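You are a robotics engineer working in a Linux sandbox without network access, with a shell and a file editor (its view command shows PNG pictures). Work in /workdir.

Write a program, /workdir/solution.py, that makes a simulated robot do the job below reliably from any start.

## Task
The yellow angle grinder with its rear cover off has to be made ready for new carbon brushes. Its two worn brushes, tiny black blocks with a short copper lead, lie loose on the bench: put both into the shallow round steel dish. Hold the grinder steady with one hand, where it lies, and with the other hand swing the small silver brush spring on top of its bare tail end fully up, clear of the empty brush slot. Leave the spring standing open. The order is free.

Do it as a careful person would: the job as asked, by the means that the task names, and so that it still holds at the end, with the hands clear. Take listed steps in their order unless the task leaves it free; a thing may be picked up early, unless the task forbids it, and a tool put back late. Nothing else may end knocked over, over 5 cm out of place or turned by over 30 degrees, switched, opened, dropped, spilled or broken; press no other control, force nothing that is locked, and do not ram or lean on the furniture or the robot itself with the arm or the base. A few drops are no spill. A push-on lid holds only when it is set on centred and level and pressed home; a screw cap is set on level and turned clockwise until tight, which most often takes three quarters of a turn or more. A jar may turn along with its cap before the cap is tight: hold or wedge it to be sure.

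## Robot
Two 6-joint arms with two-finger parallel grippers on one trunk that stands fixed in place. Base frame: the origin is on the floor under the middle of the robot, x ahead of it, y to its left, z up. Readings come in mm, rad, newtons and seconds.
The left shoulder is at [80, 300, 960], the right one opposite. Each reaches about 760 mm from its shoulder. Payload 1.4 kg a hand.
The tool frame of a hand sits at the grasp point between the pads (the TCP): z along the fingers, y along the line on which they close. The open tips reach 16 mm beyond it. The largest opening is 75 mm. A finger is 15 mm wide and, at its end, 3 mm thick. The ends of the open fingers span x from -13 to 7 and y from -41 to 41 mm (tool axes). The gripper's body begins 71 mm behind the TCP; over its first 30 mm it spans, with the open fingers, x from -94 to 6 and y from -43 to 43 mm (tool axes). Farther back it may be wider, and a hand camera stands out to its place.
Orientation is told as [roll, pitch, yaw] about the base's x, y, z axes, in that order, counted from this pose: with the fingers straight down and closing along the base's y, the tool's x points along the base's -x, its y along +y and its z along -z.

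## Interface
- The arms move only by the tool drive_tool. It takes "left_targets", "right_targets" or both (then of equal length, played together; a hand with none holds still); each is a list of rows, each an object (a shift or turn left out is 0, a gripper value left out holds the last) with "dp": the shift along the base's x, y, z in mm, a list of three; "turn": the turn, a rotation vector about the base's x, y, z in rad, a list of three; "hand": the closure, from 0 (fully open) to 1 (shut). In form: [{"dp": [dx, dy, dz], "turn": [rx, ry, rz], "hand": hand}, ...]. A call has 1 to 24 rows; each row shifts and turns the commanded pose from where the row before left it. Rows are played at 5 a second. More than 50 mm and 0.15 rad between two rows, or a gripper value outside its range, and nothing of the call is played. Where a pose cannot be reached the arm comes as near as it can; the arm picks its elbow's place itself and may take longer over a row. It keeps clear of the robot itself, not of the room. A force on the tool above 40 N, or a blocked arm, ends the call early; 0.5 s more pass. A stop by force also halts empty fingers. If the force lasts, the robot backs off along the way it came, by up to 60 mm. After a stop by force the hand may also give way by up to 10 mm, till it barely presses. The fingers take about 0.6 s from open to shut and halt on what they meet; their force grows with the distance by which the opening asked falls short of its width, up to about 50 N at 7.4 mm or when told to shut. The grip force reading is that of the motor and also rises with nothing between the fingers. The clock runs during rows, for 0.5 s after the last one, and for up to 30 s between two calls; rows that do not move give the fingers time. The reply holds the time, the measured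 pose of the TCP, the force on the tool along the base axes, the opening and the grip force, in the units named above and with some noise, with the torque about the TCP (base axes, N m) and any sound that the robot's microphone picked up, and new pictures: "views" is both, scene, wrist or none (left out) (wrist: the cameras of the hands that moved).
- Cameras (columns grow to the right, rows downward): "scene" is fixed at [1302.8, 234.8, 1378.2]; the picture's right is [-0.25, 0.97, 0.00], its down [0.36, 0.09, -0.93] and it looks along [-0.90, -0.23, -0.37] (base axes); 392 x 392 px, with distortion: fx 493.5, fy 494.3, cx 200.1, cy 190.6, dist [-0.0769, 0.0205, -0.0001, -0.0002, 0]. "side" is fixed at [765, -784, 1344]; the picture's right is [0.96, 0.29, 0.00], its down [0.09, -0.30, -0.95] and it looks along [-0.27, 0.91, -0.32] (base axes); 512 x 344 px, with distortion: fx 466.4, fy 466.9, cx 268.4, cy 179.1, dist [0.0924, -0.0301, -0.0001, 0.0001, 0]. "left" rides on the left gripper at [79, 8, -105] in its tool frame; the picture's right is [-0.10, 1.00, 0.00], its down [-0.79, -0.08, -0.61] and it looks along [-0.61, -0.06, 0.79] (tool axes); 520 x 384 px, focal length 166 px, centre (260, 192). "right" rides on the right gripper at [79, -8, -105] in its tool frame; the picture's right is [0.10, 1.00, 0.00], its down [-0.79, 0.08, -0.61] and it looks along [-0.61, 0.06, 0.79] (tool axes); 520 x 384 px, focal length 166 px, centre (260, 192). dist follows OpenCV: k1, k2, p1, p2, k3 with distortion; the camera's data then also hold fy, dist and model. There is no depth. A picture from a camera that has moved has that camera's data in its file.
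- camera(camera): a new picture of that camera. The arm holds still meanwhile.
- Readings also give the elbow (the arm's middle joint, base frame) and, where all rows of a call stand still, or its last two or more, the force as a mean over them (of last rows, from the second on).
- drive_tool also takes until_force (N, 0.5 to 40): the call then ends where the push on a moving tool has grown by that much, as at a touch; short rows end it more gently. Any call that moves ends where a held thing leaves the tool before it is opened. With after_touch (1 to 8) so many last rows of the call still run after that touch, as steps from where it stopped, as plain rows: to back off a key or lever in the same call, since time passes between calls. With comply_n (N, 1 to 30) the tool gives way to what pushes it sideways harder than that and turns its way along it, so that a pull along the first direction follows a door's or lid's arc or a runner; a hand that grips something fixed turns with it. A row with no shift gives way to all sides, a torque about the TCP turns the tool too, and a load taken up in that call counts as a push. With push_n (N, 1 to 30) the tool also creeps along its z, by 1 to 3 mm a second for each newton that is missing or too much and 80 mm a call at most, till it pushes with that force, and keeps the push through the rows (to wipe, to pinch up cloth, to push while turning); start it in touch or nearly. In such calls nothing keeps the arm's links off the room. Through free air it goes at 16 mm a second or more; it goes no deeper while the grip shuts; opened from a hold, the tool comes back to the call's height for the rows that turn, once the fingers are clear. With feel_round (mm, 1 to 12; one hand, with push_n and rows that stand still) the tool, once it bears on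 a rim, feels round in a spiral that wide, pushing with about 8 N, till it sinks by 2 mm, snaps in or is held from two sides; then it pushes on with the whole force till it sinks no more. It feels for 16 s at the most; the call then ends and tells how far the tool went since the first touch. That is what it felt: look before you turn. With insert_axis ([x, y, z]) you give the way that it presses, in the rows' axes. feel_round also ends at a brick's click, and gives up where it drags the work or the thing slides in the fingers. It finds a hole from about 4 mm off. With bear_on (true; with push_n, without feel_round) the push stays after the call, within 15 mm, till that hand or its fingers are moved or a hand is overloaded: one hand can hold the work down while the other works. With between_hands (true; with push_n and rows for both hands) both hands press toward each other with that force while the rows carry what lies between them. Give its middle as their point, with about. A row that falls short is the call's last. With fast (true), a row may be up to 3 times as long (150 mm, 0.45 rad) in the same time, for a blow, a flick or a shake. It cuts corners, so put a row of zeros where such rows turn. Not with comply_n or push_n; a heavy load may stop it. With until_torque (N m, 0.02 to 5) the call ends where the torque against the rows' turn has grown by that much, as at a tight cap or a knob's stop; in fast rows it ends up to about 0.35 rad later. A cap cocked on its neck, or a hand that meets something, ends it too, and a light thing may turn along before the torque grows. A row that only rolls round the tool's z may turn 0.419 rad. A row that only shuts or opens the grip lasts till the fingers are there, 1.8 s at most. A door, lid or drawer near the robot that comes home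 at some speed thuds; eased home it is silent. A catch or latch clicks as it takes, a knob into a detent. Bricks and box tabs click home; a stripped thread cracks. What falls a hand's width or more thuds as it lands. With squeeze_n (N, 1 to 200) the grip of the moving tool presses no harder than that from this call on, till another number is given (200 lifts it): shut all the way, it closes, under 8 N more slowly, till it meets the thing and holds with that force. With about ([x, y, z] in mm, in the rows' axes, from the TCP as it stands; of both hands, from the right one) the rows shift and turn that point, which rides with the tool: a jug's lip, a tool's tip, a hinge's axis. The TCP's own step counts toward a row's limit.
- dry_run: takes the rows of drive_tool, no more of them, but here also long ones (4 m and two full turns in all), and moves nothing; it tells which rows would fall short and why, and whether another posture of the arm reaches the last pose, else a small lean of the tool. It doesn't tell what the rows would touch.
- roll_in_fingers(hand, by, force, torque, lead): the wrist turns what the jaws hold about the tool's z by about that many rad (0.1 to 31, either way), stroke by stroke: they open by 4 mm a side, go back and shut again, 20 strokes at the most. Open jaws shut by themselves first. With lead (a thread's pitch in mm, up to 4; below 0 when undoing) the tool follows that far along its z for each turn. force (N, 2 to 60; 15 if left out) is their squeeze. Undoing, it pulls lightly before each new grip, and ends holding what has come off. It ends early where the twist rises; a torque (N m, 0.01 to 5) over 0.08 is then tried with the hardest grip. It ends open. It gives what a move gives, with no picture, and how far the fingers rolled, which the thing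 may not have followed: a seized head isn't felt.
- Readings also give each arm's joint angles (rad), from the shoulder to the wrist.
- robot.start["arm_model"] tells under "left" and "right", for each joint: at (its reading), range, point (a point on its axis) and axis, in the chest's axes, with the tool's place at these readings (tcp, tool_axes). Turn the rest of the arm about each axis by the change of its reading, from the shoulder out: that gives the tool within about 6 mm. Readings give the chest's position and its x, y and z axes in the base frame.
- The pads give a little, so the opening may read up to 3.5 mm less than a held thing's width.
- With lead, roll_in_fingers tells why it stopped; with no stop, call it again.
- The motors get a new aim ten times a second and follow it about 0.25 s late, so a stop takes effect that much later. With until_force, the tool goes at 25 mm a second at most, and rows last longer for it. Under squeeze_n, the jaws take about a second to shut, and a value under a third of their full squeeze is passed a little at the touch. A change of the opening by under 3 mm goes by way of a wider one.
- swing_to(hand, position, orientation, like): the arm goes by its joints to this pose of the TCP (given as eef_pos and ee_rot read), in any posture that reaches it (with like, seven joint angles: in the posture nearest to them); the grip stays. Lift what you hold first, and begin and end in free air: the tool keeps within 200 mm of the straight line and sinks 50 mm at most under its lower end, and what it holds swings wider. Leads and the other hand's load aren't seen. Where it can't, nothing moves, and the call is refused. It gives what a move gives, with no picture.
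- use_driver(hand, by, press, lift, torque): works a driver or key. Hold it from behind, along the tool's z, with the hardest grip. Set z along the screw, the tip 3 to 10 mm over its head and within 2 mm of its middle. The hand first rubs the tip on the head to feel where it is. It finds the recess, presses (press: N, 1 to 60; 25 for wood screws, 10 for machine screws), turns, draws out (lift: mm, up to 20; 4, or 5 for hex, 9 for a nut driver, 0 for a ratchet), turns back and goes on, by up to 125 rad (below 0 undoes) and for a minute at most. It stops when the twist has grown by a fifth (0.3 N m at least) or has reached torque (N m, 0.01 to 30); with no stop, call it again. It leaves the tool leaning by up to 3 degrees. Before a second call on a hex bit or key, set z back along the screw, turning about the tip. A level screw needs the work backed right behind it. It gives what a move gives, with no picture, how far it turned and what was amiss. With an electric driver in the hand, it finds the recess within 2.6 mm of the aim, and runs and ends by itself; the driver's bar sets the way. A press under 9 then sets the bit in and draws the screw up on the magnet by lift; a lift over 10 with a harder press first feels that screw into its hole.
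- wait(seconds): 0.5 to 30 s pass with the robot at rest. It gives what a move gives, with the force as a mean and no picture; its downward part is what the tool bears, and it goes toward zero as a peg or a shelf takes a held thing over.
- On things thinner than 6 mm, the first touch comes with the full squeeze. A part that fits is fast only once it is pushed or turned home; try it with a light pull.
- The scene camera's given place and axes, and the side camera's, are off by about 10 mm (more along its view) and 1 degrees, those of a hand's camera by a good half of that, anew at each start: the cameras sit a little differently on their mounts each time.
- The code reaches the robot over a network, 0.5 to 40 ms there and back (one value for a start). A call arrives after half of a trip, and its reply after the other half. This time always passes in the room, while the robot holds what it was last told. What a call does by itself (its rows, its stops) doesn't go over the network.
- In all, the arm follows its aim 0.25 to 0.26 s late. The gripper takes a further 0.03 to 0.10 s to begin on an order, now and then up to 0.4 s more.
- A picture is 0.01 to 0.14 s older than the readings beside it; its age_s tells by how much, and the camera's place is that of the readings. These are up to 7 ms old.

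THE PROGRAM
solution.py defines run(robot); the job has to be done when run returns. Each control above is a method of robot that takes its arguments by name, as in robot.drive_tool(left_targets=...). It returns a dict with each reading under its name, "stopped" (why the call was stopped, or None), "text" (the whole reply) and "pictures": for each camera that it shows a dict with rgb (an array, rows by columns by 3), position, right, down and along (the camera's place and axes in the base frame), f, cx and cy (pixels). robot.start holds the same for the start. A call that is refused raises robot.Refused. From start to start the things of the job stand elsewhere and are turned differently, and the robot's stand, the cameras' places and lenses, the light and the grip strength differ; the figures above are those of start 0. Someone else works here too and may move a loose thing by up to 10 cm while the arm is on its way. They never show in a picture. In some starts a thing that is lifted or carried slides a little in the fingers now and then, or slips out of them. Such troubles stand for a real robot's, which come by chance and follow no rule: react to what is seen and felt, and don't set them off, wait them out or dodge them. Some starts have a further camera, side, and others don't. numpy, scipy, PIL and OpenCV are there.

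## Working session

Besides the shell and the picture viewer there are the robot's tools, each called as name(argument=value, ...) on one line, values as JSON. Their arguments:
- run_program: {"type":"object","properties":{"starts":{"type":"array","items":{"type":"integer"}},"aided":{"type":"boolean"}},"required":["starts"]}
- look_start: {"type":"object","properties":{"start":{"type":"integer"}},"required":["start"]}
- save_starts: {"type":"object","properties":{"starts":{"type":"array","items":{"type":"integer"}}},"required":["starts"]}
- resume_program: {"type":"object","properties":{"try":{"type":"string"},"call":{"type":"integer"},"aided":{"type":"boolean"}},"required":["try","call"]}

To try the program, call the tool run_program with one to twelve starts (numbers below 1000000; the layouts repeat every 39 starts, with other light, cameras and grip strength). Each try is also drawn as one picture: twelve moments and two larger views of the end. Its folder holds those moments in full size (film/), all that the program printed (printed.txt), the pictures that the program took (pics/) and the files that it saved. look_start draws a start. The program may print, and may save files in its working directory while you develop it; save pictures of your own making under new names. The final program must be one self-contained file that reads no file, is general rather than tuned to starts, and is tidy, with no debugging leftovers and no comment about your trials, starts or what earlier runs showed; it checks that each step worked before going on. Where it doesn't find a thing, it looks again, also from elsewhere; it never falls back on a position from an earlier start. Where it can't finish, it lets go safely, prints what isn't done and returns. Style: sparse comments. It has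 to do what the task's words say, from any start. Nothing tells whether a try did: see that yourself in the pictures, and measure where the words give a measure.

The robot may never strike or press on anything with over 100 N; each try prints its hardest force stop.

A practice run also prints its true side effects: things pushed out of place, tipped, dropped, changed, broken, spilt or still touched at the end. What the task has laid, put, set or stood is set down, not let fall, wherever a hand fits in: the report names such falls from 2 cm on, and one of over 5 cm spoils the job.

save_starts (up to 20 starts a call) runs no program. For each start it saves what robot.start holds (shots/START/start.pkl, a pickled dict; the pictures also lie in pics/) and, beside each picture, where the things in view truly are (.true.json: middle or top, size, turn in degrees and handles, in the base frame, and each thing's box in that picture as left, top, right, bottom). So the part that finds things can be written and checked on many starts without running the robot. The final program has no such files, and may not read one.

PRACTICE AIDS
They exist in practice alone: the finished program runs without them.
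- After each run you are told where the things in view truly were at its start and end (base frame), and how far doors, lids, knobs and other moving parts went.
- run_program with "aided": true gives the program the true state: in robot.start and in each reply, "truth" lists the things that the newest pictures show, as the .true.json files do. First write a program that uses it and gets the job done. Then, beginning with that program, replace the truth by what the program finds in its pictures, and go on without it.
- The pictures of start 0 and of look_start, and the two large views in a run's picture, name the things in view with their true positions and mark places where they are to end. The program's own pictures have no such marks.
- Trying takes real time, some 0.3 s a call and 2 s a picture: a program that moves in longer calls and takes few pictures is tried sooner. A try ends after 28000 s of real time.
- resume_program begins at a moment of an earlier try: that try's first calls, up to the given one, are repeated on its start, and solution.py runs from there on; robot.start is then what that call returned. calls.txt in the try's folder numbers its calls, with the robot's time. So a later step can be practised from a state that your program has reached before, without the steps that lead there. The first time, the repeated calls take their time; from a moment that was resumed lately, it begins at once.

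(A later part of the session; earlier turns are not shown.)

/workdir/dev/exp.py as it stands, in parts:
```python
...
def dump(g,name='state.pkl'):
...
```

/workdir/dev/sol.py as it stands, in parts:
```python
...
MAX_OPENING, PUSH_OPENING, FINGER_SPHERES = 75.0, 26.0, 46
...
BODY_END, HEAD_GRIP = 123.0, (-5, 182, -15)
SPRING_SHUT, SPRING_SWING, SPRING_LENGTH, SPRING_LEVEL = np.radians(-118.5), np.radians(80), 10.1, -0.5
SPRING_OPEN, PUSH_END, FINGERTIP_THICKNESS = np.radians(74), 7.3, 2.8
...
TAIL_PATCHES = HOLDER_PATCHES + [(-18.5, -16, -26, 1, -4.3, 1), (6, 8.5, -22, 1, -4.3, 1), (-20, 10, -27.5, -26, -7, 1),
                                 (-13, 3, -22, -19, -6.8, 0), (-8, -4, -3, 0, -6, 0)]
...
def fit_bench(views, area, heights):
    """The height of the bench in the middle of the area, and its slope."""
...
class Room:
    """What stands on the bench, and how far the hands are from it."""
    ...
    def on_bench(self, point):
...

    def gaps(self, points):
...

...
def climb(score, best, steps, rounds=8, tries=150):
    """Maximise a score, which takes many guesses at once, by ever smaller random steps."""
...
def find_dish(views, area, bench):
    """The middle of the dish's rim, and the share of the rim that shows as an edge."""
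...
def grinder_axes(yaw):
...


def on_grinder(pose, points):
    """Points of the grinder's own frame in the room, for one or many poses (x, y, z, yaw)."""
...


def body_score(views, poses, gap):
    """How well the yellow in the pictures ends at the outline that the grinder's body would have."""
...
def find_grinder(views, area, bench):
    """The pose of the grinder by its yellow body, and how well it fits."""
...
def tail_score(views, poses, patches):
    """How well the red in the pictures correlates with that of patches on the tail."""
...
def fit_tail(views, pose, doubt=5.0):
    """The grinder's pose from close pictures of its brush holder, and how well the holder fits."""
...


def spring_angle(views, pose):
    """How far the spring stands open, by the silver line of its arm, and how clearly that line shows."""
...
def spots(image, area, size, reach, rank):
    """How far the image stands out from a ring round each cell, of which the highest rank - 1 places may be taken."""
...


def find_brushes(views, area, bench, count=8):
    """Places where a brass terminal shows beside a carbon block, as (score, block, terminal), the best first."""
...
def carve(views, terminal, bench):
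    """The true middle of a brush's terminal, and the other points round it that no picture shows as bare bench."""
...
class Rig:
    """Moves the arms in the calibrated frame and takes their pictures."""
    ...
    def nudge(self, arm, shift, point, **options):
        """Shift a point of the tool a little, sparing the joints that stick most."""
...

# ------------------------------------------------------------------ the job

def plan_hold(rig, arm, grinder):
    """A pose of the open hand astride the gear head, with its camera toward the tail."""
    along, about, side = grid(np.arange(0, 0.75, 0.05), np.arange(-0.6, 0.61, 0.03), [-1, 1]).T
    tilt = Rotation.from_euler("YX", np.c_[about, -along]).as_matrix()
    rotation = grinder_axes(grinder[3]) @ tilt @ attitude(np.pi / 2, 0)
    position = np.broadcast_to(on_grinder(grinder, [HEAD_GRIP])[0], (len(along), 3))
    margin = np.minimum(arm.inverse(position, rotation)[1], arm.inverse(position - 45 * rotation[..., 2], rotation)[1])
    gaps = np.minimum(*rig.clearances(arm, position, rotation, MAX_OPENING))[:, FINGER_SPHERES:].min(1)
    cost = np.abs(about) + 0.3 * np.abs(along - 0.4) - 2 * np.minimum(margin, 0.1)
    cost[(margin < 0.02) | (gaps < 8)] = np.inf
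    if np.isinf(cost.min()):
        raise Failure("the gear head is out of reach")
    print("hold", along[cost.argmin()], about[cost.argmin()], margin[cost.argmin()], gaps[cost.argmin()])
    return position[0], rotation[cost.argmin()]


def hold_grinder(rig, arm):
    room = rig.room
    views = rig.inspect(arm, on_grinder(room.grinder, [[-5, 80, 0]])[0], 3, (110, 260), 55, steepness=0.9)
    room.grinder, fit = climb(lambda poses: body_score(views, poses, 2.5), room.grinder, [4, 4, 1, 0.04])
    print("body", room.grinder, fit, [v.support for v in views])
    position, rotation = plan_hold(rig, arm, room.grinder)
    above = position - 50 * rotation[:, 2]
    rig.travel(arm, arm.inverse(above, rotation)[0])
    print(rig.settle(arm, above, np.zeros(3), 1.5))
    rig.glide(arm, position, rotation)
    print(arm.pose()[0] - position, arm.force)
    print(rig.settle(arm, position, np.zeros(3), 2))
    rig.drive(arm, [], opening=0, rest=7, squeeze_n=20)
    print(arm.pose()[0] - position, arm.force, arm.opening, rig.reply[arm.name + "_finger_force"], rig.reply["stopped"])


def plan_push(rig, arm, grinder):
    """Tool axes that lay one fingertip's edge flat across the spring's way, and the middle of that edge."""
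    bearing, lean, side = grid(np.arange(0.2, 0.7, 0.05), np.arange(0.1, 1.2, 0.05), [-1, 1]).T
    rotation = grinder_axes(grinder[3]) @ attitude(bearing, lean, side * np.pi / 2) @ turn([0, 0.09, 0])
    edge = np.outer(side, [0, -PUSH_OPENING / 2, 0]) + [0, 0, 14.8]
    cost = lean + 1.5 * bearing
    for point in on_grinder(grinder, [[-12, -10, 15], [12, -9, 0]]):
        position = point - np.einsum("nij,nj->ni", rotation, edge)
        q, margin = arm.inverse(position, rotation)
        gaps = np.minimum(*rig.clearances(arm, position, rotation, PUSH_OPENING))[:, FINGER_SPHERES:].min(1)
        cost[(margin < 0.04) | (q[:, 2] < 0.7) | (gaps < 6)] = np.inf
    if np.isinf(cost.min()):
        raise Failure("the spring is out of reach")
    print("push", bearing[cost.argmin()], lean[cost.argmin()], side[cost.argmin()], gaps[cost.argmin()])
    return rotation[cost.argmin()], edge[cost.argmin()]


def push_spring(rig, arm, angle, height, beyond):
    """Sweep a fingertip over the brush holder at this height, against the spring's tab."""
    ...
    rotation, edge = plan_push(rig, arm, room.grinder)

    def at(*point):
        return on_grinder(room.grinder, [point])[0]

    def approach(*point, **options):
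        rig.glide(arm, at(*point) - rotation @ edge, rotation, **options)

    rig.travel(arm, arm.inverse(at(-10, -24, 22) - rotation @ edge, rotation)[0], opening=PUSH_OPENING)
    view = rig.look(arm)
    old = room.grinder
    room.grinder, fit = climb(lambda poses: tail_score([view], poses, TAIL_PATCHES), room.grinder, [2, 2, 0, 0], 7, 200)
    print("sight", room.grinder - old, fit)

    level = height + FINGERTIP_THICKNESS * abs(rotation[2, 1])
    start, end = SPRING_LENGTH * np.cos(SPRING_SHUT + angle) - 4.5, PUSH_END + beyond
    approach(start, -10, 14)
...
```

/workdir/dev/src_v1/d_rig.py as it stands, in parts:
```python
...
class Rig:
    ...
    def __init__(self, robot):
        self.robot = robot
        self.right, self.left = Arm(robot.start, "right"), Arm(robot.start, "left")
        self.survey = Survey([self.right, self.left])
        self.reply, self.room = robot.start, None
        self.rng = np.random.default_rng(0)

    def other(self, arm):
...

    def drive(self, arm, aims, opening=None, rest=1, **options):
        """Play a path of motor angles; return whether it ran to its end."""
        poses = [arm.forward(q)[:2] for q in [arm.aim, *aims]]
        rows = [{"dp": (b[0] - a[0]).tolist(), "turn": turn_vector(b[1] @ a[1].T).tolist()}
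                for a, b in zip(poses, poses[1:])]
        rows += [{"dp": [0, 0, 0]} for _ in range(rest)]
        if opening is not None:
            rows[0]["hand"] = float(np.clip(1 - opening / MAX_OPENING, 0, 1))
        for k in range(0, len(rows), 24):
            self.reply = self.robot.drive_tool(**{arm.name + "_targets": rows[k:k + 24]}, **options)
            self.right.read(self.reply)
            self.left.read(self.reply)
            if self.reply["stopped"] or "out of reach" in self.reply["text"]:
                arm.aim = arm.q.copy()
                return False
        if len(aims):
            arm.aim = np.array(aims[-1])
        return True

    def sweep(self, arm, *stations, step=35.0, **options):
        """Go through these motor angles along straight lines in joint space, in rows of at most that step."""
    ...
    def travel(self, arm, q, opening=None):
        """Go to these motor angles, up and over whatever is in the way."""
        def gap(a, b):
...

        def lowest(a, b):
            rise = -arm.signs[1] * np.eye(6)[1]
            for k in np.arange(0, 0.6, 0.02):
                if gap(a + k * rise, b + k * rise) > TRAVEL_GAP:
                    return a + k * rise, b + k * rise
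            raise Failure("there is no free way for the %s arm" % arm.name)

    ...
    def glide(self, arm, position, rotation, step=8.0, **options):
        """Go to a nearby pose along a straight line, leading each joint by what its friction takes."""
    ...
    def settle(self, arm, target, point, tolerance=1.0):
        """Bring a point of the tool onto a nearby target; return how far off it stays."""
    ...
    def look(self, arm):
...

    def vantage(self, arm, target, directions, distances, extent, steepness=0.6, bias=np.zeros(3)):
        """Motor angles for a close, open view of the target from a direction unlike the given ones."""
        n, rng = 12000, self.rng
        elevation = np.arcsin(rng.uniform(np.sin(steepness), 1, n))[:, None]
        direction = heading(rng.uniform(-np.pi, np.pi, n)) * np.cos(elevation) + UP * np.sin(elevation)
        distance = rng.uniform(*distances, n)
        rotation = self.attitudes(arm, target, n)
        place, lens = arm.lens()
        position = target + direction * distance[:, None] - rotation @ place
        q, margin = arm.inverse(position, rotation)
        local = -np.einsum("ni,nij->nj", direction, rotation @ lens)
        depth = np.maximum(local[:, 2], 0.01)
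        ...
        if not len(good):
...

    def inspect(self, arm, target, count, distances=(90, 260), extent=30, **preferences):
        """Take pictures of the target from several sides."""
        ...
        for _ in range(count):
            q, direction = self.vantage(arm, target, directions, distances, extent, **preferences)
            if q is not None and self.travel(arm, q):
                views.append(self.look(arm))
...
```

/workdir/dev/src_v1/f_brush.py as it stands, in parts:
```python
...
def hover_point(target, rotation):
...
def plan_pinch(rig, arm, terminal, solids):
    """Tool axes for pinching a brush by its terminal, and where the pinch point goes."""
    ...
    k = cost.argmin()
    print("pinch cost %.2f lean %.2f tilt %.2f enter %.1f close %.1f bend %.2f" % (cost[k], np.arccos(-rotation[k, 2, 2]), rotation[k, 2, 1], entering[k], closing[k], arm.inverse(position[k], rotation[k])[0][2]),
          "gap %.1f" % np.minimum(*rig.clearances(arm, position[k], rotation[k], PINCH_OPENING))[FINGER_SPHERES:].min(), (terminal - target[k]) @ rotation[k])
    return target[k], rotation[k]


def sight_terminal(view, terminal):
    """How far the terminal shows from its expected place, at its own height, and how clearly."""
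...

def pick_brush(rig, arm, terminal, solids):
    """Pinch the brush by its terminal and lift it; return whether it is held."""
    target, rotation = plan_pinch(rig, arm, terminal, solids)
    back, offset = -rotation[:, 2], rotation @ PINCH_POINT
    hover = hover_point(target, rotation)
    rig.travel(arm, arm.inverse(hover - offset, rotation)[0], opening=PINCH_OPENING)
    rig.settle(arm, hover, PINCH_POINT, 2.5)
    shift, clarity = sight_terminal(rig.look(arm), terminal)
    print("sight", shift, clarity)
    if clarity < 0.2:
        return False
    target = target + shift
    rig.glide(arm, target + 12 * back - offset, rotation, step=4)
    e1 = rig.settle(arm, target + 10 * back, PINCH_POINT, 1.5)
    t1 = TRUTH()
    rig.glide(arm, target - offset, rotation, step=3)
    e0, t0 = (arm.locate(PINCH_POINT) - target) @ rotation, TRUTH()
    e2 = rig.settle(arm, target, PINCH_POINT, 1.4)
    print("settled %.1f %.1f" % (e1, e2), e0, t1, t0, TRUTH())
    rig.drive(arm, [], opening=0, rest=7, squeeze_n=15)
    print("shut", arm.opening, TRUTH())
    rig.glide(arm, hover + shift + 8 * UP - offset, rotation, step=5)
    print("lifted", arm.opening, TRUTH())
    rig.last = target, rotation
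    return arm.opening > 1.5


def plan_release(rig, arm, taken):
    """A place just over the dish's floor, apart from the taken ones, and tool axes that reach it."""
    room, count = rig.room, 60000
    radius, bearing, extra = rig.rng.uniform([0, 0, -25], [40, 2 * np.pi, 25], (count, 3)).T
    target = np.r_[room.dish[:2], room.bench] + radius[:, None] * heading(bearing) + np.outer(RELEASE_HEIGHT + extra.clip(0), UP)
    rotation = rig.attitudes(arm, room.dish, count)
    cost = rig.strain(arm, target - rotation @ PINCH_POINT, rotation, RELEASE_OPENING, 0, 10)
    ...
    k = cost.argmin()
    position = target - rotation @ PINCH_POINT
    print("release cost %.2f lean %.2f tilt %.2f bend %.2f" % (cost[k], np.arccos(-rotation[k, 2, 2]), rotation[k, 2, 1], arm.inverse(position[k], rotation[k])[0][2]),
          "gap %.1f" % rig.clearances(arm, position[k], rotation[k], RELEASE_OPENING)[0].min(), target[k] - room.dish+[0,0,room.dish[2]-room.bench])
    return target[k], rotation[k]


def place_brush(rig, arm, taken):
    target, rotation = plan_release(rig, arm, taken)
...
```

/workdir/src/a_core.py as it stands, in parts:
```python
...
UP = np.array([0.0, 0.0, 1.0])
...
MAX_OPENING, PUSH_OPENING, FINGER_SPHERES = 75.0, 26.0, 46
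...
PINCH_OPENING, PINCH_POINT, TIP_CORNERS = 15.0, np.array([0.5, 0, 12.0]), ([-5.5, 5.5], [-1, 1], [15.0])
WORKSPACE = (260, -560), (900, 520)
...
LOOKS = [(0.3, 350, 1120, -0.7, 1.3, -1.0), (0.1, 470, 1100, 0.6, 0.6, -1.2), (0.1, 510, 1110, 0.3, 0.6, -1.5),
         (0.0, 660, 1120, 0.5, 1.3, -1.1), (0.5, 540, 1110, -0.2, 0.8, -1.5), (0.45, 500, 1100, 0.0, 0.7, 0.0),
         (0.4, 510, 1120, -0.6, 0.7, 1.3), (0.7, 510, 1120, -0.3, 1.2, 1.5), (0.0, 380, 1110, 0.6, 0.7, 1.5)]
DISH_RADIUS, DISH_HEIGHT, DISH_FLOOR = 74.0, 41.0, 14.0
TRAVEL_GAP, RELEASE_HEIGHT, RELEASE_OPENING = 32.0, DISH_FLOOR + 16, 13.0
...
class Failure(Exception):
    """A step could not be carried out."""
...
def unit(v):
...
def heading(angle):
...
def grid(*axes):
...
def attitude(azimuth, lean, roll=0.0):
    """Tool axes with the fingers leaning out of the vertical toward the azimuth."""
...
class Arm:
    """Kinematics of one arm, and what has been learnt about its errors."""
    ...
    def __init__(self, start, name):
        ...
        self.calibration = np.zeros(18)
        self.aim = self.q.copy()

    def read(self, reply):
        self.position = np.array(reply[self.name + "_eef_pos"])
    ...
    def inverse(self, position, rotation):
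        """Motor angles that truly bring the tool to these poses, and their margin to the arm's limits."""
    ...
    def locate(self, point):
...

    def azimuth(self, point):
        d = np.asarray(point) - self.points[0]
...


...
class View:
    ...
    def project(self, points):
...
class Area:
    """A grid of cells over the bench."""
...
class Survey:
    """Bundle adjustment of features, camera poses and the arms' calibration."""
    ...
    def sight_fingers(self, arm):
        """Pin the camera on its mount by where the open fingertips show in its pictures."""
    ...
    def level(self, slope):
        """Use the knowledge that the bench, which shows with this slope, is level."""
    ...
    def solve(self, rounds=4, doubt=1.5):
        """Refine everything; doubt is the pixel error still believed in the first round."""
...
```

View /workdir/dev/m1.png

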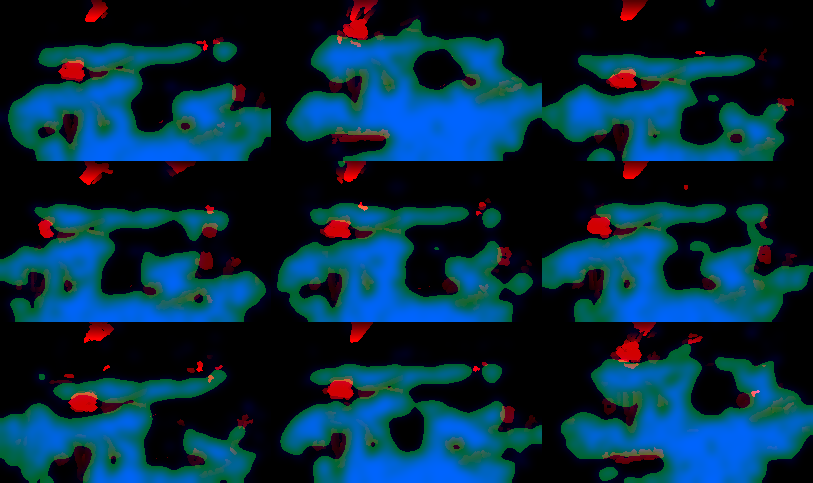

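```bash
cd /workdir; python - <<'E'
def sub(f,a,b,n=1):
    s=open(f).read();assert a in s,(f,a);open(f,'w').write(s.replace(a,b,n))
sub('src/d_rig.py','''        self.right, self.left = Arm(robot.start, "right"), Arm(robot.start, "left")
        self.survey = Survey([self.right, self.left])
''','''        self.arms = self.right, self.left = Arm(robot.start, "right"), Arm(robot.start, "left")
        self.survey = Survey(self.arms)
''')
sub('src/d_rig.py','''    def drive(self''','''    def take_arm(self, cost):
        """The arm with the least cost, once the other one is out of its way."""
        arm = min(self.arms, key=cost)
        self.park(self.other(arm))
        return arm

    def park(self, arm):
        for _ in range(3):
            if np.array_equal(arm.aim, arm.home) or self.travel(arm, arm.home):
                return
        raise Failure("the %s arm is blocked" % arm.name)

    def drive(self''')
sub('src/a_core.py','''        self.aim = self.q.copy()

    def read''','''        self.aim = self.home = self.q.copy()

    def read''')
sub('src/a_core.py','''    def azimuth(self, point):''','''    def reach(self, point):
        return np.hypot(*(point - self.points[0])[:2])

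    def azimuth(self, point):''')
E
mv src/e_job.py src/g_spring.py
cat > src/e_map.py <<'E'
# ----------------------------------------------------------- mapping the room

def raise_hands(rig):
    """Bring both hands up from in front of the bench."""
    for arm in rig.arms:
        x, y, z = arm.position
        for place, lean in (([x, y, 980], 0.1), ([x, y, 1030], 0.3), ([x + 30, y, 1120], 0.8)):
            if place[2] > z and not rig.sweep(arm, arm.inverse(np.array(place), attitude(0, lean))[0], rest=0):
                raise Failure("the %s arm is blocked" % arm.name)


def look_round(rig, further):
    for arm, side in ((rig.left, -1), (rig.right, 1)):
        for bearing, reach, height, swing, lean, roll in LOOKS:
            place = np.r_[arm.points[0][:2], height] + reach * heading(side * (bearing + further))
            q, margin = arm.inverse(place, attitude(side * (bearing + further + swing), lean, side * roll))
            if margin > 0 and rig.sweep(arm, q, rest=2):
                rig.look(arm)
                arm.home = q


def measure_bench(survey):
    """Calibrate the arms and return the height of the bench."""
    corners = (350, -450), (850, 450)
    survey.solve(12, 10)
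    for arm in survey.arms:
        survey.sight_fingers(arm)
    survey.solve(2)
    height = fit_bench(survey.views, Area(*corners, 3), np.arange(840.0, 1000, 4))[0]
    height, slope = fit_bench(survey.views, Area(*corners, 2), height + np.arange(-14, 15, 2))
    survey.level(slope)
    survey.solve()
    return fit_bench(survey.views, Area(*corners, 2), height + np.arange(-14, 15, 2))[0]


def map_room(rig):
    raise_hands(rig)
    views = rig.survey.views
    for further in (0, -0.25, 0.15):
        look_round(rig, further)
        try:
            bench = measure_bench(rig.survey)
        except Failure:
            continue
        dish, dish_fit = find_dish(views, Area(*WORKSPACE, 2), bench)
        grinder, grinder_fit = find_grinder(views, Area(*WORKSPACE, 5), bench)
        print("map", bench, dish, dish_fit, grinder, grinder_fit)  #dbg
        if dish_fit > 0.35 and grinder_fit > 0.3:
            rig.room = Room(views, bench, dish, grinder)
            return
    raise Failure("the dish and the grinder are not both to be seen")
E
python - <<'E'
s=open('/workdir/src/f_brush.py').read()
i=s.index('def pick_brush');j=s.index('def plan_release');k=s.index('def place_brush')
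pick='''def pick_brush(rig, arm, terminal, solids):
    """Pinch the brush by its terminal and lift it; return the pose of the pinch, or None if nothing is held."""
    target, rotation = plan_pinch(rig, arm, terminal, solids)
    back, offset = -rotation[:, 2], rotation @ PINCH_POINT
    hover = hover_point(target, rotation)
    if not rig.travel(arm, arm.inverse(hover - offset, rotation)[0], opening=PINCH_OPENING):
        return None
    rig.settle(arm, hover, PINCH_POINT, 2.5)
    shift, clarity = sight_terminal(rig.look(arm), terminal)
    print("sight", shift, "%.2f" % clarity, end=" ")  #dbg
    if clarity < 0.2:
        return None
    target = target + shift
    rig.glide(arm, target + 12 * back - offset, rotation, step=4)
    rig.settle(arm, target + 10 * back, PINCH_POINT, 1.5)
    rig.glide(arm, target - offset, rotation, step=3)
    print((arm.locate(PINCH_POINT) - target) @ rotation, end=" ")  #dbg
    rig.settle(arm, target, PINCH_POINT, 1.4)
    rig.drive(arm, [], opening=0, rest=7, squeeze_n=15)
    print("shut", arm.opening, end=" ")  #dbg
    if not holds_brush(arm):
        rig.drive(arm, [], opening=PINCH_OPENING, rest=4)
    held = holds_brush(arm)
    rig.glide(arm, hover + shift + 8 * UP - offset, rotation, step=5)
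    print("lifted", arm.opening)  #dbg
    return (target, rotation) if held and holds_brush(arm) else None


def holds_brush(arm):
    return 1.2 < arm.opening < 11


'''
place='''def track_dish(room, views, reach=130):
    """Follow the dish if it has been moved; return whether it shows."""
    dish, fit = find_dish(views, Area(room.dish - reach, room.dish + reach, 2), room.bench)
    print("dish", dish - room.dish, "%.2f" % fit, end=" ")  #dbg
    if fit > 0.35 and np.hypot(*(dish - room.dish)[:2]) > 9:
        room.dish = dish
    return fit > 0.3


def inspect_dish(rig, arm):
    room = rig.room
    for distances, extent, reach in (((120, 300), 60, 130), ((200, 380), 120, 200), ((200, 380), 120, 400)):
        views = rig.inspect(arm, np.r_[room.dish[:2], room.bench + DISH_FLOOR], 3, distances, extent, steepness=0.8)
        if views and track_dish(room, views, reach):
            return views
    raise Failure("the dish is not to be seen")


def count_in_dish(rig, arm):
    views, room = inspect_dish(rig, arm), rig.room
    found = find_brushes(views, Area(room.dish - 80, room.dish + 80, 0.75), room.bench + DISH_FLOOR, 4)
    print("count", [(round(float(s), 2), int(np.hypot(*(t - room.dish)[:2]))) for s, _, t in found])  #dbg
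    return sum(score > 0.22 and np.hypot(*(terminal - room.dish)[:2]) < DISH_RADIUS - 8 for score, _, terminal in found)


def set_down(rig, arm, target, rotation):
    """Lower the pinched brush from above onto the target and let go of it."""
    position = target - rotation @ PINCH_POINT
    above = arm.raised(arm.inverse(position, rotation)[0], 0.1)
    rig.glide(arm, position + 8 * UP, rotation)
    rig.glide(arm, position, rotation, step=4)
    rig.settle(arm, target, PINCH_POINT, 2.5)
    print("down", arm.locate(PINCH_POINT) - target, arm.opening)  #dbg
    rig.drive(arm, [], opening=RELEASE_OPENING, rest=4)
    rig.glide(arm, position + 15 * UP, rotation, step=5)
    rig.sweep(arm, above, step=10)
    rig.drive(arm, [], opening=PUSH_OPENING, rest=3)


def carry_to_dish(rig, arm, taken):
    """Set the pinched brush down in the dish; return False if it is lost on the way."""
    room = rig.room
    for _ in range(4):
        dish = room.dish
        target, rotation = plan_release(rig, arm, taken)
        arrived = rig.travel(arm, arm.raised(arm.inverse(target - rotation @ PINCH_POINT, rotation)[0], 0.1))
        if not holds_brush(arm):
            return False
        if arrived and track_dish(room, [rig.look(arm)]) and room.dish is dish:
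            set_down(rig, arm, target, rotation)
            taken.append(target - dish)
            return True
        inspect_dish(rig, arm)
    raise Failure("the hand does not get over the dish")


class Search:
    """Leads to brushes on the bench: spots to look at closely, and regions to look over for such spots."""

    def __init__(self, rig):
        self.rig, self.leads, self.refuted, self.looks = rig, [], [], 0
        (x0, y0), (x1, y1) = WORKSPACE
        for arm, corners in ((rig.right, ((x0, y0), (x1, 100))), (rig.left, ((x0, -100), (x1, y1)))):
            self.add_spots([view for view in rig.survey.views if view.arm is arm], Area(*corners, 1.25))
        for place in grid(np.arange(x0 + 120, x1 - 100, 170), np.arange(y0 + 120, y1, 170), [rig.room.bench]):
            if rig.room.on_bench(place):
                self.leads.append((0.2 - np.linalg.norm(place - rig.room.dish) / 8000, place, True))

    def add_spots(self, views, area):
        room = self.rig.room
        for score, _, terminal in find_brushes(views, area, room.bench, 10):
            score *= 1 if room.on_bench(terminal) else 0.4
            score *= 1 if room.gaps(np.r_[terminal[:2], room.bench + 12][None])[0] > 4 else 0.6
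            score *= 0.5 ** sum(np.linalg.norm(terminal - place) < 15 for place in self.refuted)
            known = [k for k, (_, place, wide) in enumerate(self.leads) if not wide and np.linalg.norm(terminal - place) < 15]
            if known:
                score = max(score, self.leads.pop(known[0])[0])
            if score > 0.15 and np.hypot(*(terminal - room.dish)[:2]) > DISH_RADIUS - 10:
                self.leads.append((score, terminal, False))

    def follow(self, place, wide):
        """Look here before anywhere else."""
        self.leads.append((1, np.r_[place[:2], self.rig.room.bench], wide))

    def next_brush(self):
        """The arm to use, and the terminal of a brush with the solid points round it."""
        rig, room = self.rig, self.rig.room
        while self.leads and self.looks < 40:
            self.looks += 1
            self.leads.sort(key=lambda lead: lead[0])
            promise, place, wide = self.leads.pop()
            arm = rig.take_arm(lambda a: max(a.reach(place), a.reach(room.dish) - 45))
            views = rig.inspect(arm, place, *((4, (150, 320), 100, 0.8) if wide else (3, (80, 260), 30)))
            print("\\nlead %.2f" % promise, place.round(), wide, arm.name, len(views), end=" ")  #dbg
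            if len(views) < 2:
                continue
            track_dish(room, views)
            if wide:
                self.add_spots(views, Area(place - 170, place + 170, 1))
                continue
            score, _, terminal = find_brushes(views, Area(place - 30, place + 30, 0.5), room.bench, 3)[0]
            if 0.2 < score < 0.36:
                print("doubt %.2f" % score, end=" ")  #dbg
                views += rig.inspect(arm, terminal, 2, (80, 260), 30)
                score, _, terminal = find_brushes(views, Area(place - 30, place + 30, 0.5), room.bench, 3)[0]
            print("close %.2f" % score, terminal - place)  #dbg
            KEEP(views, place, score, terminal)  #dbg
            if score > 0.28:
                if np.hypot(*(terminal - place)[:2]) > 12:
                    self.leads.append((promise / 2, place, False))
                return arm, carve(views, terminal, room.bench)
            self.refuted.append(terminal)
            if promise > 0.27:
                self.leads.append((0.26, place, True))
        raise Failure("no further brush is to be seen")


def stow_brushes(rig):
    search, taken, carried = Search(rig), [], 0
    for _ in range(10):
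        arm, (terminal, solids) = search.next_brush()
        pinch = pick_brush(rig, arm, terminal, solids)
        if pinch is None:
            search.follow(terminal, False)
            continue
        carried += 1
        try:
            carry_to_dish(rig, arm, taken)
        finally:
            if holds_brush(arm) and rig.travel(arm, arm.raised(arm.inverse(pinch[0] - pinch[1] @ PINCH_POINT, pinch[1])[0], 0.1)):
                set_down(rig, arm, *pinch)
        last = arm.locate(PINCH_POINT)
        count = min(count_in_dish(rig, arm), carried)
        if count >= 2:
            return
        if count < carried:
            search.follow(last, True)
            carried = count
    raise Failure("a brush cannot be picked up")
'''
s=s[:i]+pick+s[j:k]+place
s=s.replace('''(terminal - target[k]) @ rotation[k])
''','''(terminal - target[k]) @ rotation[k])  #dbg
''').replace('''arm.inverse(position[k], rotation[k])[0][2]),
''','''arm.inverse(position[k], rotation[k])[0][2]),  #dbg
''').replace('''room.dish[2]-room.bench])
''','''room.dish[2]-room.bench])  #dbg
''').replace('''    position = target - rotation @ PINCH_POINT
    print("release''','''    position = target - rotation @ PINCH_POINT  #dbg
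    print("release''')
open('/workdir/src/f_brush.py','w').write(s)
def sub(f,a,b,n=1):
    s=open(f).read();assert a in s,(f,a);open(f,'w').write(s.replace(a,b,n))
sub('/workdir/src/a_core.py','''    def reach(self''','''    def raised(self, q, angle):
        """The same posture, lifted at the shoulder."""
        return q - angle * self.signs[1] * np.eye(6)[1]

    def reach(self''')
sub('/workdir/src/d_rig.py','''            rise = -arm.signs[1] * np.eye(6)[1]
            for k in np.arange(0, 0.6, 0.02):
                if gap(a + k * rise, b + k * rise) > TRAVEL_GAP:
                    return a + k * rise, b + k * rise
''','''            for angle in np.arange(0, 0.6, 0.02):
                if gap(arm.raised(a, angle), arm.raised(b, angle)) > TRAVEL_GAP:
                    return arm.raised(a, angle), arm.raised(b, angle)
''')
sub('/workdir/src/d_rig.py','''count, distances=(90, 260), extent=30, **preferences):''','''count, distances, extent, steepness=0.6, bias=(0, 0, 0)):''')
sub('/workdir/src/d_rig.py','''extent, **preferences)
''','''extent, steepness, bias)
''')
sub('/workdir/src/d_rig.py','''extent, steepness=0.6, bias=np.zeros(3)):''','''extent, steepness, bias):''')
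E
sed -n '/^def plan_hold/,/^def hold/p' src/g_spring.py | head -3
```

```text
def plan_hold(rig, arm, grinder):
    """A pose of the open hand astride the gear head, with its camera toward the tail."""
    along, about, side = grid(np.arange(0, 0.75, 0.05), np.arange(-0.6, 0.61, 0.03), [-1, 1]).T
```

```bash
cd /workdir; python - <<'E'
def sub(f,a,b,n=1):
    s=open(f).read();assert a in s,(f,a);open(f,'w').write(s.replace(a,b,n))
f='src/f_brush.py'
sub(f,'''    rig.glide(arm, position + 15 * UP, rotation, step=5)
    rig.sweep(arm, above, step=10)
    rig.drive(arm, [], opening=PUSH_OPENING, rest=3)
''','''    rig.glide(arm, position + 15 * UP, rotation, step=5, opening=RELEASE_OPENING + 7)
    rig.sweep(arm, above, step=10)
''')
sub(f,'''    search, taken, carried = Search(rig), [], 0
''','''    search, taken, carried, stowed = Search(rig), [], 0, 0
''')
sub(f,'''        last = arm.locate(PINCH_POINT)
        count = min(count_in_dish(rig, arm), carried)
        if count >= 2:
            return
        if count < carried:
            search.follow(last, True)
            carried = count
''','''        last = arm.locate(PINCH_POINT)
        count = count_in_dish(rig, arm)
        if count <= stowed:
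            count = count_in_dish(rig, arm)
        if count <= stowed:
            search.follow(last, True)
        stowed = min(count, carried)
        if stowed >= 2:
            return
''')
s=open('src/g_spring.py').read()
s=s.replace('# ------------------------------------------------------------------ the job','# ---------------------------------------------------------------- the spring')
i=s.index('def hold_grinder');j=s.index('def plan_push')
s=s[:i]+'''def sight_grinder(rig, arm):
    """The grinder's pose as this arm sees its body; it is sought anew if it is not where it was."""
    room = rig.room
    for distances, extent in (((110, 260), 55), ((200, 380), 120)):
        views = rig.inspect(arm, on_grinder(room.grinder, [[-5, 80, 0]])[0], 3, distances, extent, steepness=0.9)
        if len(views) < 2:
            continue
        pose, fit = climb(lambda poses: body_score(views, poses, 2.5), room.grinder, [4, 4, 1, 0.04])
        print("body", pose - room.grinder, "%.2f" % fit)  #dbg
        if fit > 0.35 and np.linalg.norm(pose - room.grinder) < 12:
            return pose
        pose, fit = find_grinder(views, Area(room.grinder - 280, room.grinder + 280, 5), room.bench)
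        print("body anew", pose - room.grinder, "%.2f" % fit)  #dbg
        if fit > 0.35:
            room.grinder = pose
            return pose
    raise Failure("the grinder is not to be seen")


def hold_grinder(rig, arm):
    """Grip the gear head where it lies."""
    for _ in range(3):
        rig.drive(arm, [], opening=MAX_OPENING, rest=3)
        grinder = sight_grinder(rig, arm)
        position, rotation = plan_hold(rig, arm, grinder)
        above = position - 50 * rotation[:, 2]
        if not rig.travel(arm, arm.inverse(above, rotation)[0]):
            continue
        rig.settle(arm, above, np.zeros(3), 1.5)
        fit = body_score([rig.look(arm)], grinder[None], 6)[0]
        print("above %.2f" % fit, end=" ")  #dbg
        if fit < 0.15:
            continue
        if rig.glide(arm, position, rotation) and rig.settle(arm, position, np.zeros(3), 2) < 8:
            rig.drive(arm, [], opening=0, rest=7, squeeze_n=20)
            print("hold", arm.pose()[0] - position, arm.force, arm.opening, rig.reply[arm.name + "_finger_force"])  #dbg
            if holds_grinder(arm):
                return
        let_go(rig, arm)
    raise Failure("the gear head cannot be gripped")


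def holds_grinder(arm):
    return 40 < arm.opening < MAX_OPENING - 4


def let_go(rig, arm):
    rig.drive(arm, [], opening=MAX_OPENING, rest=5)
    position, rotation = arm.pose()
    rig.glide(arm, position - 50 * rotation[:, 2], rotation)


'''+s[j:]
s=s.replace('''    along, about, side = grid(np.arange(0, 0.75, 0.05), np.arange(-0.6, 0.61, 0.03), [-1, 1]).T''','''    along, about = grid(np.arange(0, 0.75, 0.05), np.arange(-0.6, 0.61, 0.03)).T''')
s=s.replace('''    print("hold", along[cost.argmin()], about[cost.argmin()], margin[cost.argmin()], gaps[cost.argmin()])
''','')
s=s.replace('''side[cost.argmin()], gaps[cost.argmin()])
''','''side[cost.argmin()], gaps[cost.argmin()].round(), end=" ")  #dbg
''').replace('''print("push", bearing[cost.argmin()], lean[cost.argmin()],''','''print("push %.2f %.2f" % (bearing[cost.argmin()], lean[cost.argmin()]),''')
i=s.index('    rig.travel(arm, arm.inverse(at(-10, -24, 22)')
s=s[:i]+'''    if not rig.travel(arm, arm.inverse(at(-10, -24, 22) - rotation @ edge, rotation)[0], opening=PUSH_OPENING):
        return False
    view = rig.look(arm)
    pose, fit = climb(lambda poses: tail_score([view], poses, TAIL_PATCHES), room.grinder, [2, 2, 0, 0], 7, 200)
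    print("sight", pose - room.grinder, "%.2f" % fit, end=" ")  #dbg
    if fit < 0.55:
        return False
    room.grinder = pose

    level = height + FINGERTIP_THICKNESS * abs(rotation[2, 1])
    start, end = SPRING_LENGTH * np.cos(SPRING_SHUT + angle) - 4.5, PUSH_END + beyond
    approach(start, -10, 14)
    approach(start, -10, level + 1, step=4)
    rig.settle(arm, at(start, -10, level), edge)
    print("level %.1f" % level, end=" ")  #dbg
    farthest, stalled = -np.inf, 0
    for _ in range(60):
        x, y, z = (arm.locate(edge) - room.grinder[:3]) @ grinder_axes(room.grinder[3])
        TRACE('%.1f,%.1f,%.1f' % (x, y, z))  #dbg
        if x > end or stalled > 3:
            break
        ahead = 0 if abs(z - level) > 1.2 else min(2, end + 1 - x)
        farthest, stalled = (x, 0) if x > farthest + 0.4 else (farthest, stalled + (ahead > 0))
        if not rig.nudge(arm, at(x + ahead, np.interp(x, [0, 6], [-9.7, -8.5]), level) - arm.locate(edge), edge):
            break
    print("end %.1f,%.1f,%.1f after" % (x, y, z), _)  #dbg
    approach(x - 1, y, 30)
    return True


def watch_spring(rig, arm):
    """Place the grinder by close looks at its tail; return the spring's angle, or 0 if that is unclear."""
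    room = rig.room
    for doubt in (4, 6, 9):
        views = rig.inspect(arm, on_grinder(room.grinder, [[-4, -8, 0]])[0], 3, (60, 200), 25, bias=(0, -0.4, 0.3))
        if len(views) > 1:
            pose, fit = fit_tail(views, room.grinder, doubt)
            print("watch", pose - room.grinder, "%.2f" % fit, "%.0f %.2f" % tuple(np.array(spring_angle(views, pose)) * [57.3, 1]))  #dbg
            KEEP(views, pose, fit)  #dbg
            if fit > 0.7:
                room.grinder = pose
                angle, clarity = spring_angle(views, pose)
                return angle if clarity > 0.2 else 0
        room.grinder = sight_grinder(rig, arm)
    raise Failure("the brush holder is not to be seen")


def swing_spring(rig, arm, holder):
    """Push from high up first, since a finger too low would catch on the holder."""
    angle, height, beyond = 0, 0.8, 0.0
    for _ in range(8):
        if not holds_grinder(holder):
            return
        pushed = push_spring(rig, arm, angle if angle > 0.3 else 0, height, beyond)
        before, angle = angle, watch_spring(rig, arm)
        if pushed and angle > SPRING_OPEN:
            return
        if pushed and angle - before < 0.3:
            height = max(height - 1.2, -3)
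        elif pushed:
            height, beyond = height - 0.6, beyond + 1


def open_spring(rig):
    head = on_grinder(rig.room.grinder, [HEAD_GRIP])[0]
    arm = rig.take_arm(lambda a: a.reach(rig.room.grinder[:3]) - a.reach(head))
    holder = rig.other(arm)
    watch_spring(rig, arm)
    for _ in range(2):
        rig.park(arm)
        hold_grinder(rig, holder)
        MARK("held")  #dbg
        try:
            swing_spring(rig, arm, holder)
        finally:
            let_go(rig, holder)
        rig.park(holder)
        if watch_spring(rig, arm) > SPRING_OPEN:
            return
    raise Failure("it does not follow the finger")
'''
open('src/g_spring.py','w').write(s)
open('src/h_run.py','w').write('''# ------------------------------------------------------------------- the job

def withdraw(rig):
    for arm in rig.arms:
        rig.park(arm)


def run(robot):
    rig = Rig(robot)
    MARK("start", rig)  #dbg
    for step, undone in ((map_room, "the brushes and the spring are untouched"),
                         (stow_brushes, "the brushes are not both in the dish"),
                         (open_spring, "the spring does not stand fully open"),
                         (withdraw, "the hands are not both back at rest")):
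        try:
            step(rig)
        except (Failure, robot.Refused) as reason:
            print("Not done: %s (%s)." % (undone, reason))
            if rig.room is None:
                return
        MARK(step.__name__)  #dbg
''')
E
cat > dev/hooks.py <<'E'


# ---- development hooks
import pickle as _pk, copy as _copy
np.set_printoptions(precision=1, suppress=True, linewidth=200)
class _Rec:
    def __init__(s, robot):
        s.r = robot; s.start = robot.start; s.Refused = robot.Refused; s.log = [robot.start]; s.calls = [None]
    def __getattr__(s, n):
        f = getattr(s.r, n)
        def g(**kw):
            r = f(**kw); s.log.append(r); s.calls.append((n, kw))
            if r["stopped"] or "out of reach" in r["text"]: print("[call %d: %s]" % (len(s.log) - 1, r["stopped"] or "reach"), end=" ")
            return r
        return g
_D = {"keep": [], "trace": []}
def _plain(o):
    if isinstance(o, (Arm, View, Area, Survey, Room, Rig)):
        if id(o) not in _D["memo"]:
            d = _D["memo"][id(o)] = {"__class__": type(o).__name__}
            d.update({k: _plain(v) for k, v in o.__dict__.items() if k not in ("robot", "sift", "yellow", "contrast", "foreign", "light", "reply")})
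        return _D["memo"][id(o)]
    if type(o) in (list, tuple): return type(o)(_plain(x) for x in o)
    return o
def _dump(o, name):
    _D["memo"] = {}
    _pk.dump(_plain(o), open(name, "wb"))
def KEEP(*a): _D["keep"].append(a)
def TRACE(t): _D["trace"].append("%d:%s" % (len(_D["rig"].robot.log) - 1, t))
def MARK(name, rig=None):
    if rig: _D["rig"] = rig; return
    print("<%s call %d>" % (name, len(_D["rig"].robot.log) - 1))
    if name != "withdraw" and name != "open_spring": _dump(_D["rig"], name + ".pkl")
def _finish(rec):
    _dump([_D["rig"], _D["keep"], _D["trace"]], "end.pkl")
    _pk.dump(([{k: v for k, v in r.items() if k != "pictures"} for r in rec.log], rec.calls), open("log.pkl", "wb"))
_run = run
def run(robot):
    rec = _Rec(robot)
    try: _run(rec)
    finally: _finish(rec)
E
cat > dev/build.py <<'E'
import sys,glob,re
src='\n\n'.join(open(f).read().rstrip('\n')+'\n' for f in sorted(glob.glob('/workdir/src/*.py')))
if sys.argv[1]=='final': src=''.join(l for l in src.splitlines(True) if not l.rstrip().endswith('#dbg'))
else: src+=open('/workdir/dev/hooks.py').read()
if len(sys.argv)>2: src+=open(sys.argv[2]).read()
compile(src,'s','exec');open('/workdir/solution.py','w').write(src);print(src.count('\n'),'lines')
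E
python dev/build.py final && python -m pyflakes solution.py; python dev/build.py dev; df -h /workdir | tail -1; du -sh runs
```

```text
1391 lines
1463 lines
/dev/vda        252G  5.0G   77G   7% /
3.2G	runs
python3.13: No module named pyflakes
```

```bash
cd /workdir; cat >> dev/hooks.py <<'E'
def _load(name, robot=None):
    memo = {}
    def back(o):
        if isinstance(o, dict) and "__class__" in o:
            if id(o) not in memo:
                x = memo[id(o)] = object.__new__(globals()[o["__class__"]])
                x.__dict__.update({k: back(v) for k, v in o.items() if k != "__class__"})
                if isinstance(x, View): x.light = np.log(x.rgb.astype(np.float32).mean(2) + 10)
                if isinstance(x, Survey): x.sift = Survey(x.arms).sift
                if isinstance(x, Rig): x.robot = robot; _D["rig"] = x
            return memo[id(o)]
        if type(o) in (list, tuple): return type(o)(back(x) for x in o)
        return o
    return back(_pk.load(open(name, "rb")))
E
cat > dev/o.py <<'E'
import sys,glob,pickle,time,json
src='\n\n'.join(open(f).read() for f in sorted(glob.glob('/workdir/src/*.py')))+open('/workdir/dev/hooks.py').read()
exec(compile(src,'sol','exec'))
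load=lambda run,name='end':_load(glob.glob('/workdir/runs/%s*/%s.pkl'%(run,name))[0])
def logs(run): return pickle.load(open(glob.glob('/workdir/runs/%s*/log.pkl'%run)[0],'rb'))
def crop(v,c,half=150,n=700,gamma=.7):
    z=unit(c-v.position);x=unit(np.cross(z,UP));y=np.cross(z,x);t=np.linspace(-half,half,n)
    im=cv2.remap(v.rgb,v.project(c+t[None,:,None]*x+t[:,None,None]*y).astype(np.float32),None,cv2.INTER_CUBIC)[:,:,::-1]
    def pr(Q):
        d=Q-v.position;d=d/(d@z)[:,None]*np.linalg.norm(c-v.position);return (np.c_[d@x,d@y]+half)/(2*half)*n
    return (255*(im/255)**gamma).astype(np.uint8),pr
def sheet(ims,w,name='m1.png'):
    ims=ims+[ims[0]*0]*(-len(ims)%w);cv2.imwrite('/workdir/dev/'+name,np.vstack([np.hstack(ims[k:k+w]) for k in range(0,len(ims),w)]))
def truths(s):
    T={}
    for f in glob.glob('/workdir/shots/%d/pics/*.true.json'%(s%39)):
        d=json.load(open(f));d=d if isinstance(d,list) else d.get('things',d)
        for t in d: T[t['name']]=t
    return T
E
python dev/build.py dev
```

```text
1477 lines
```

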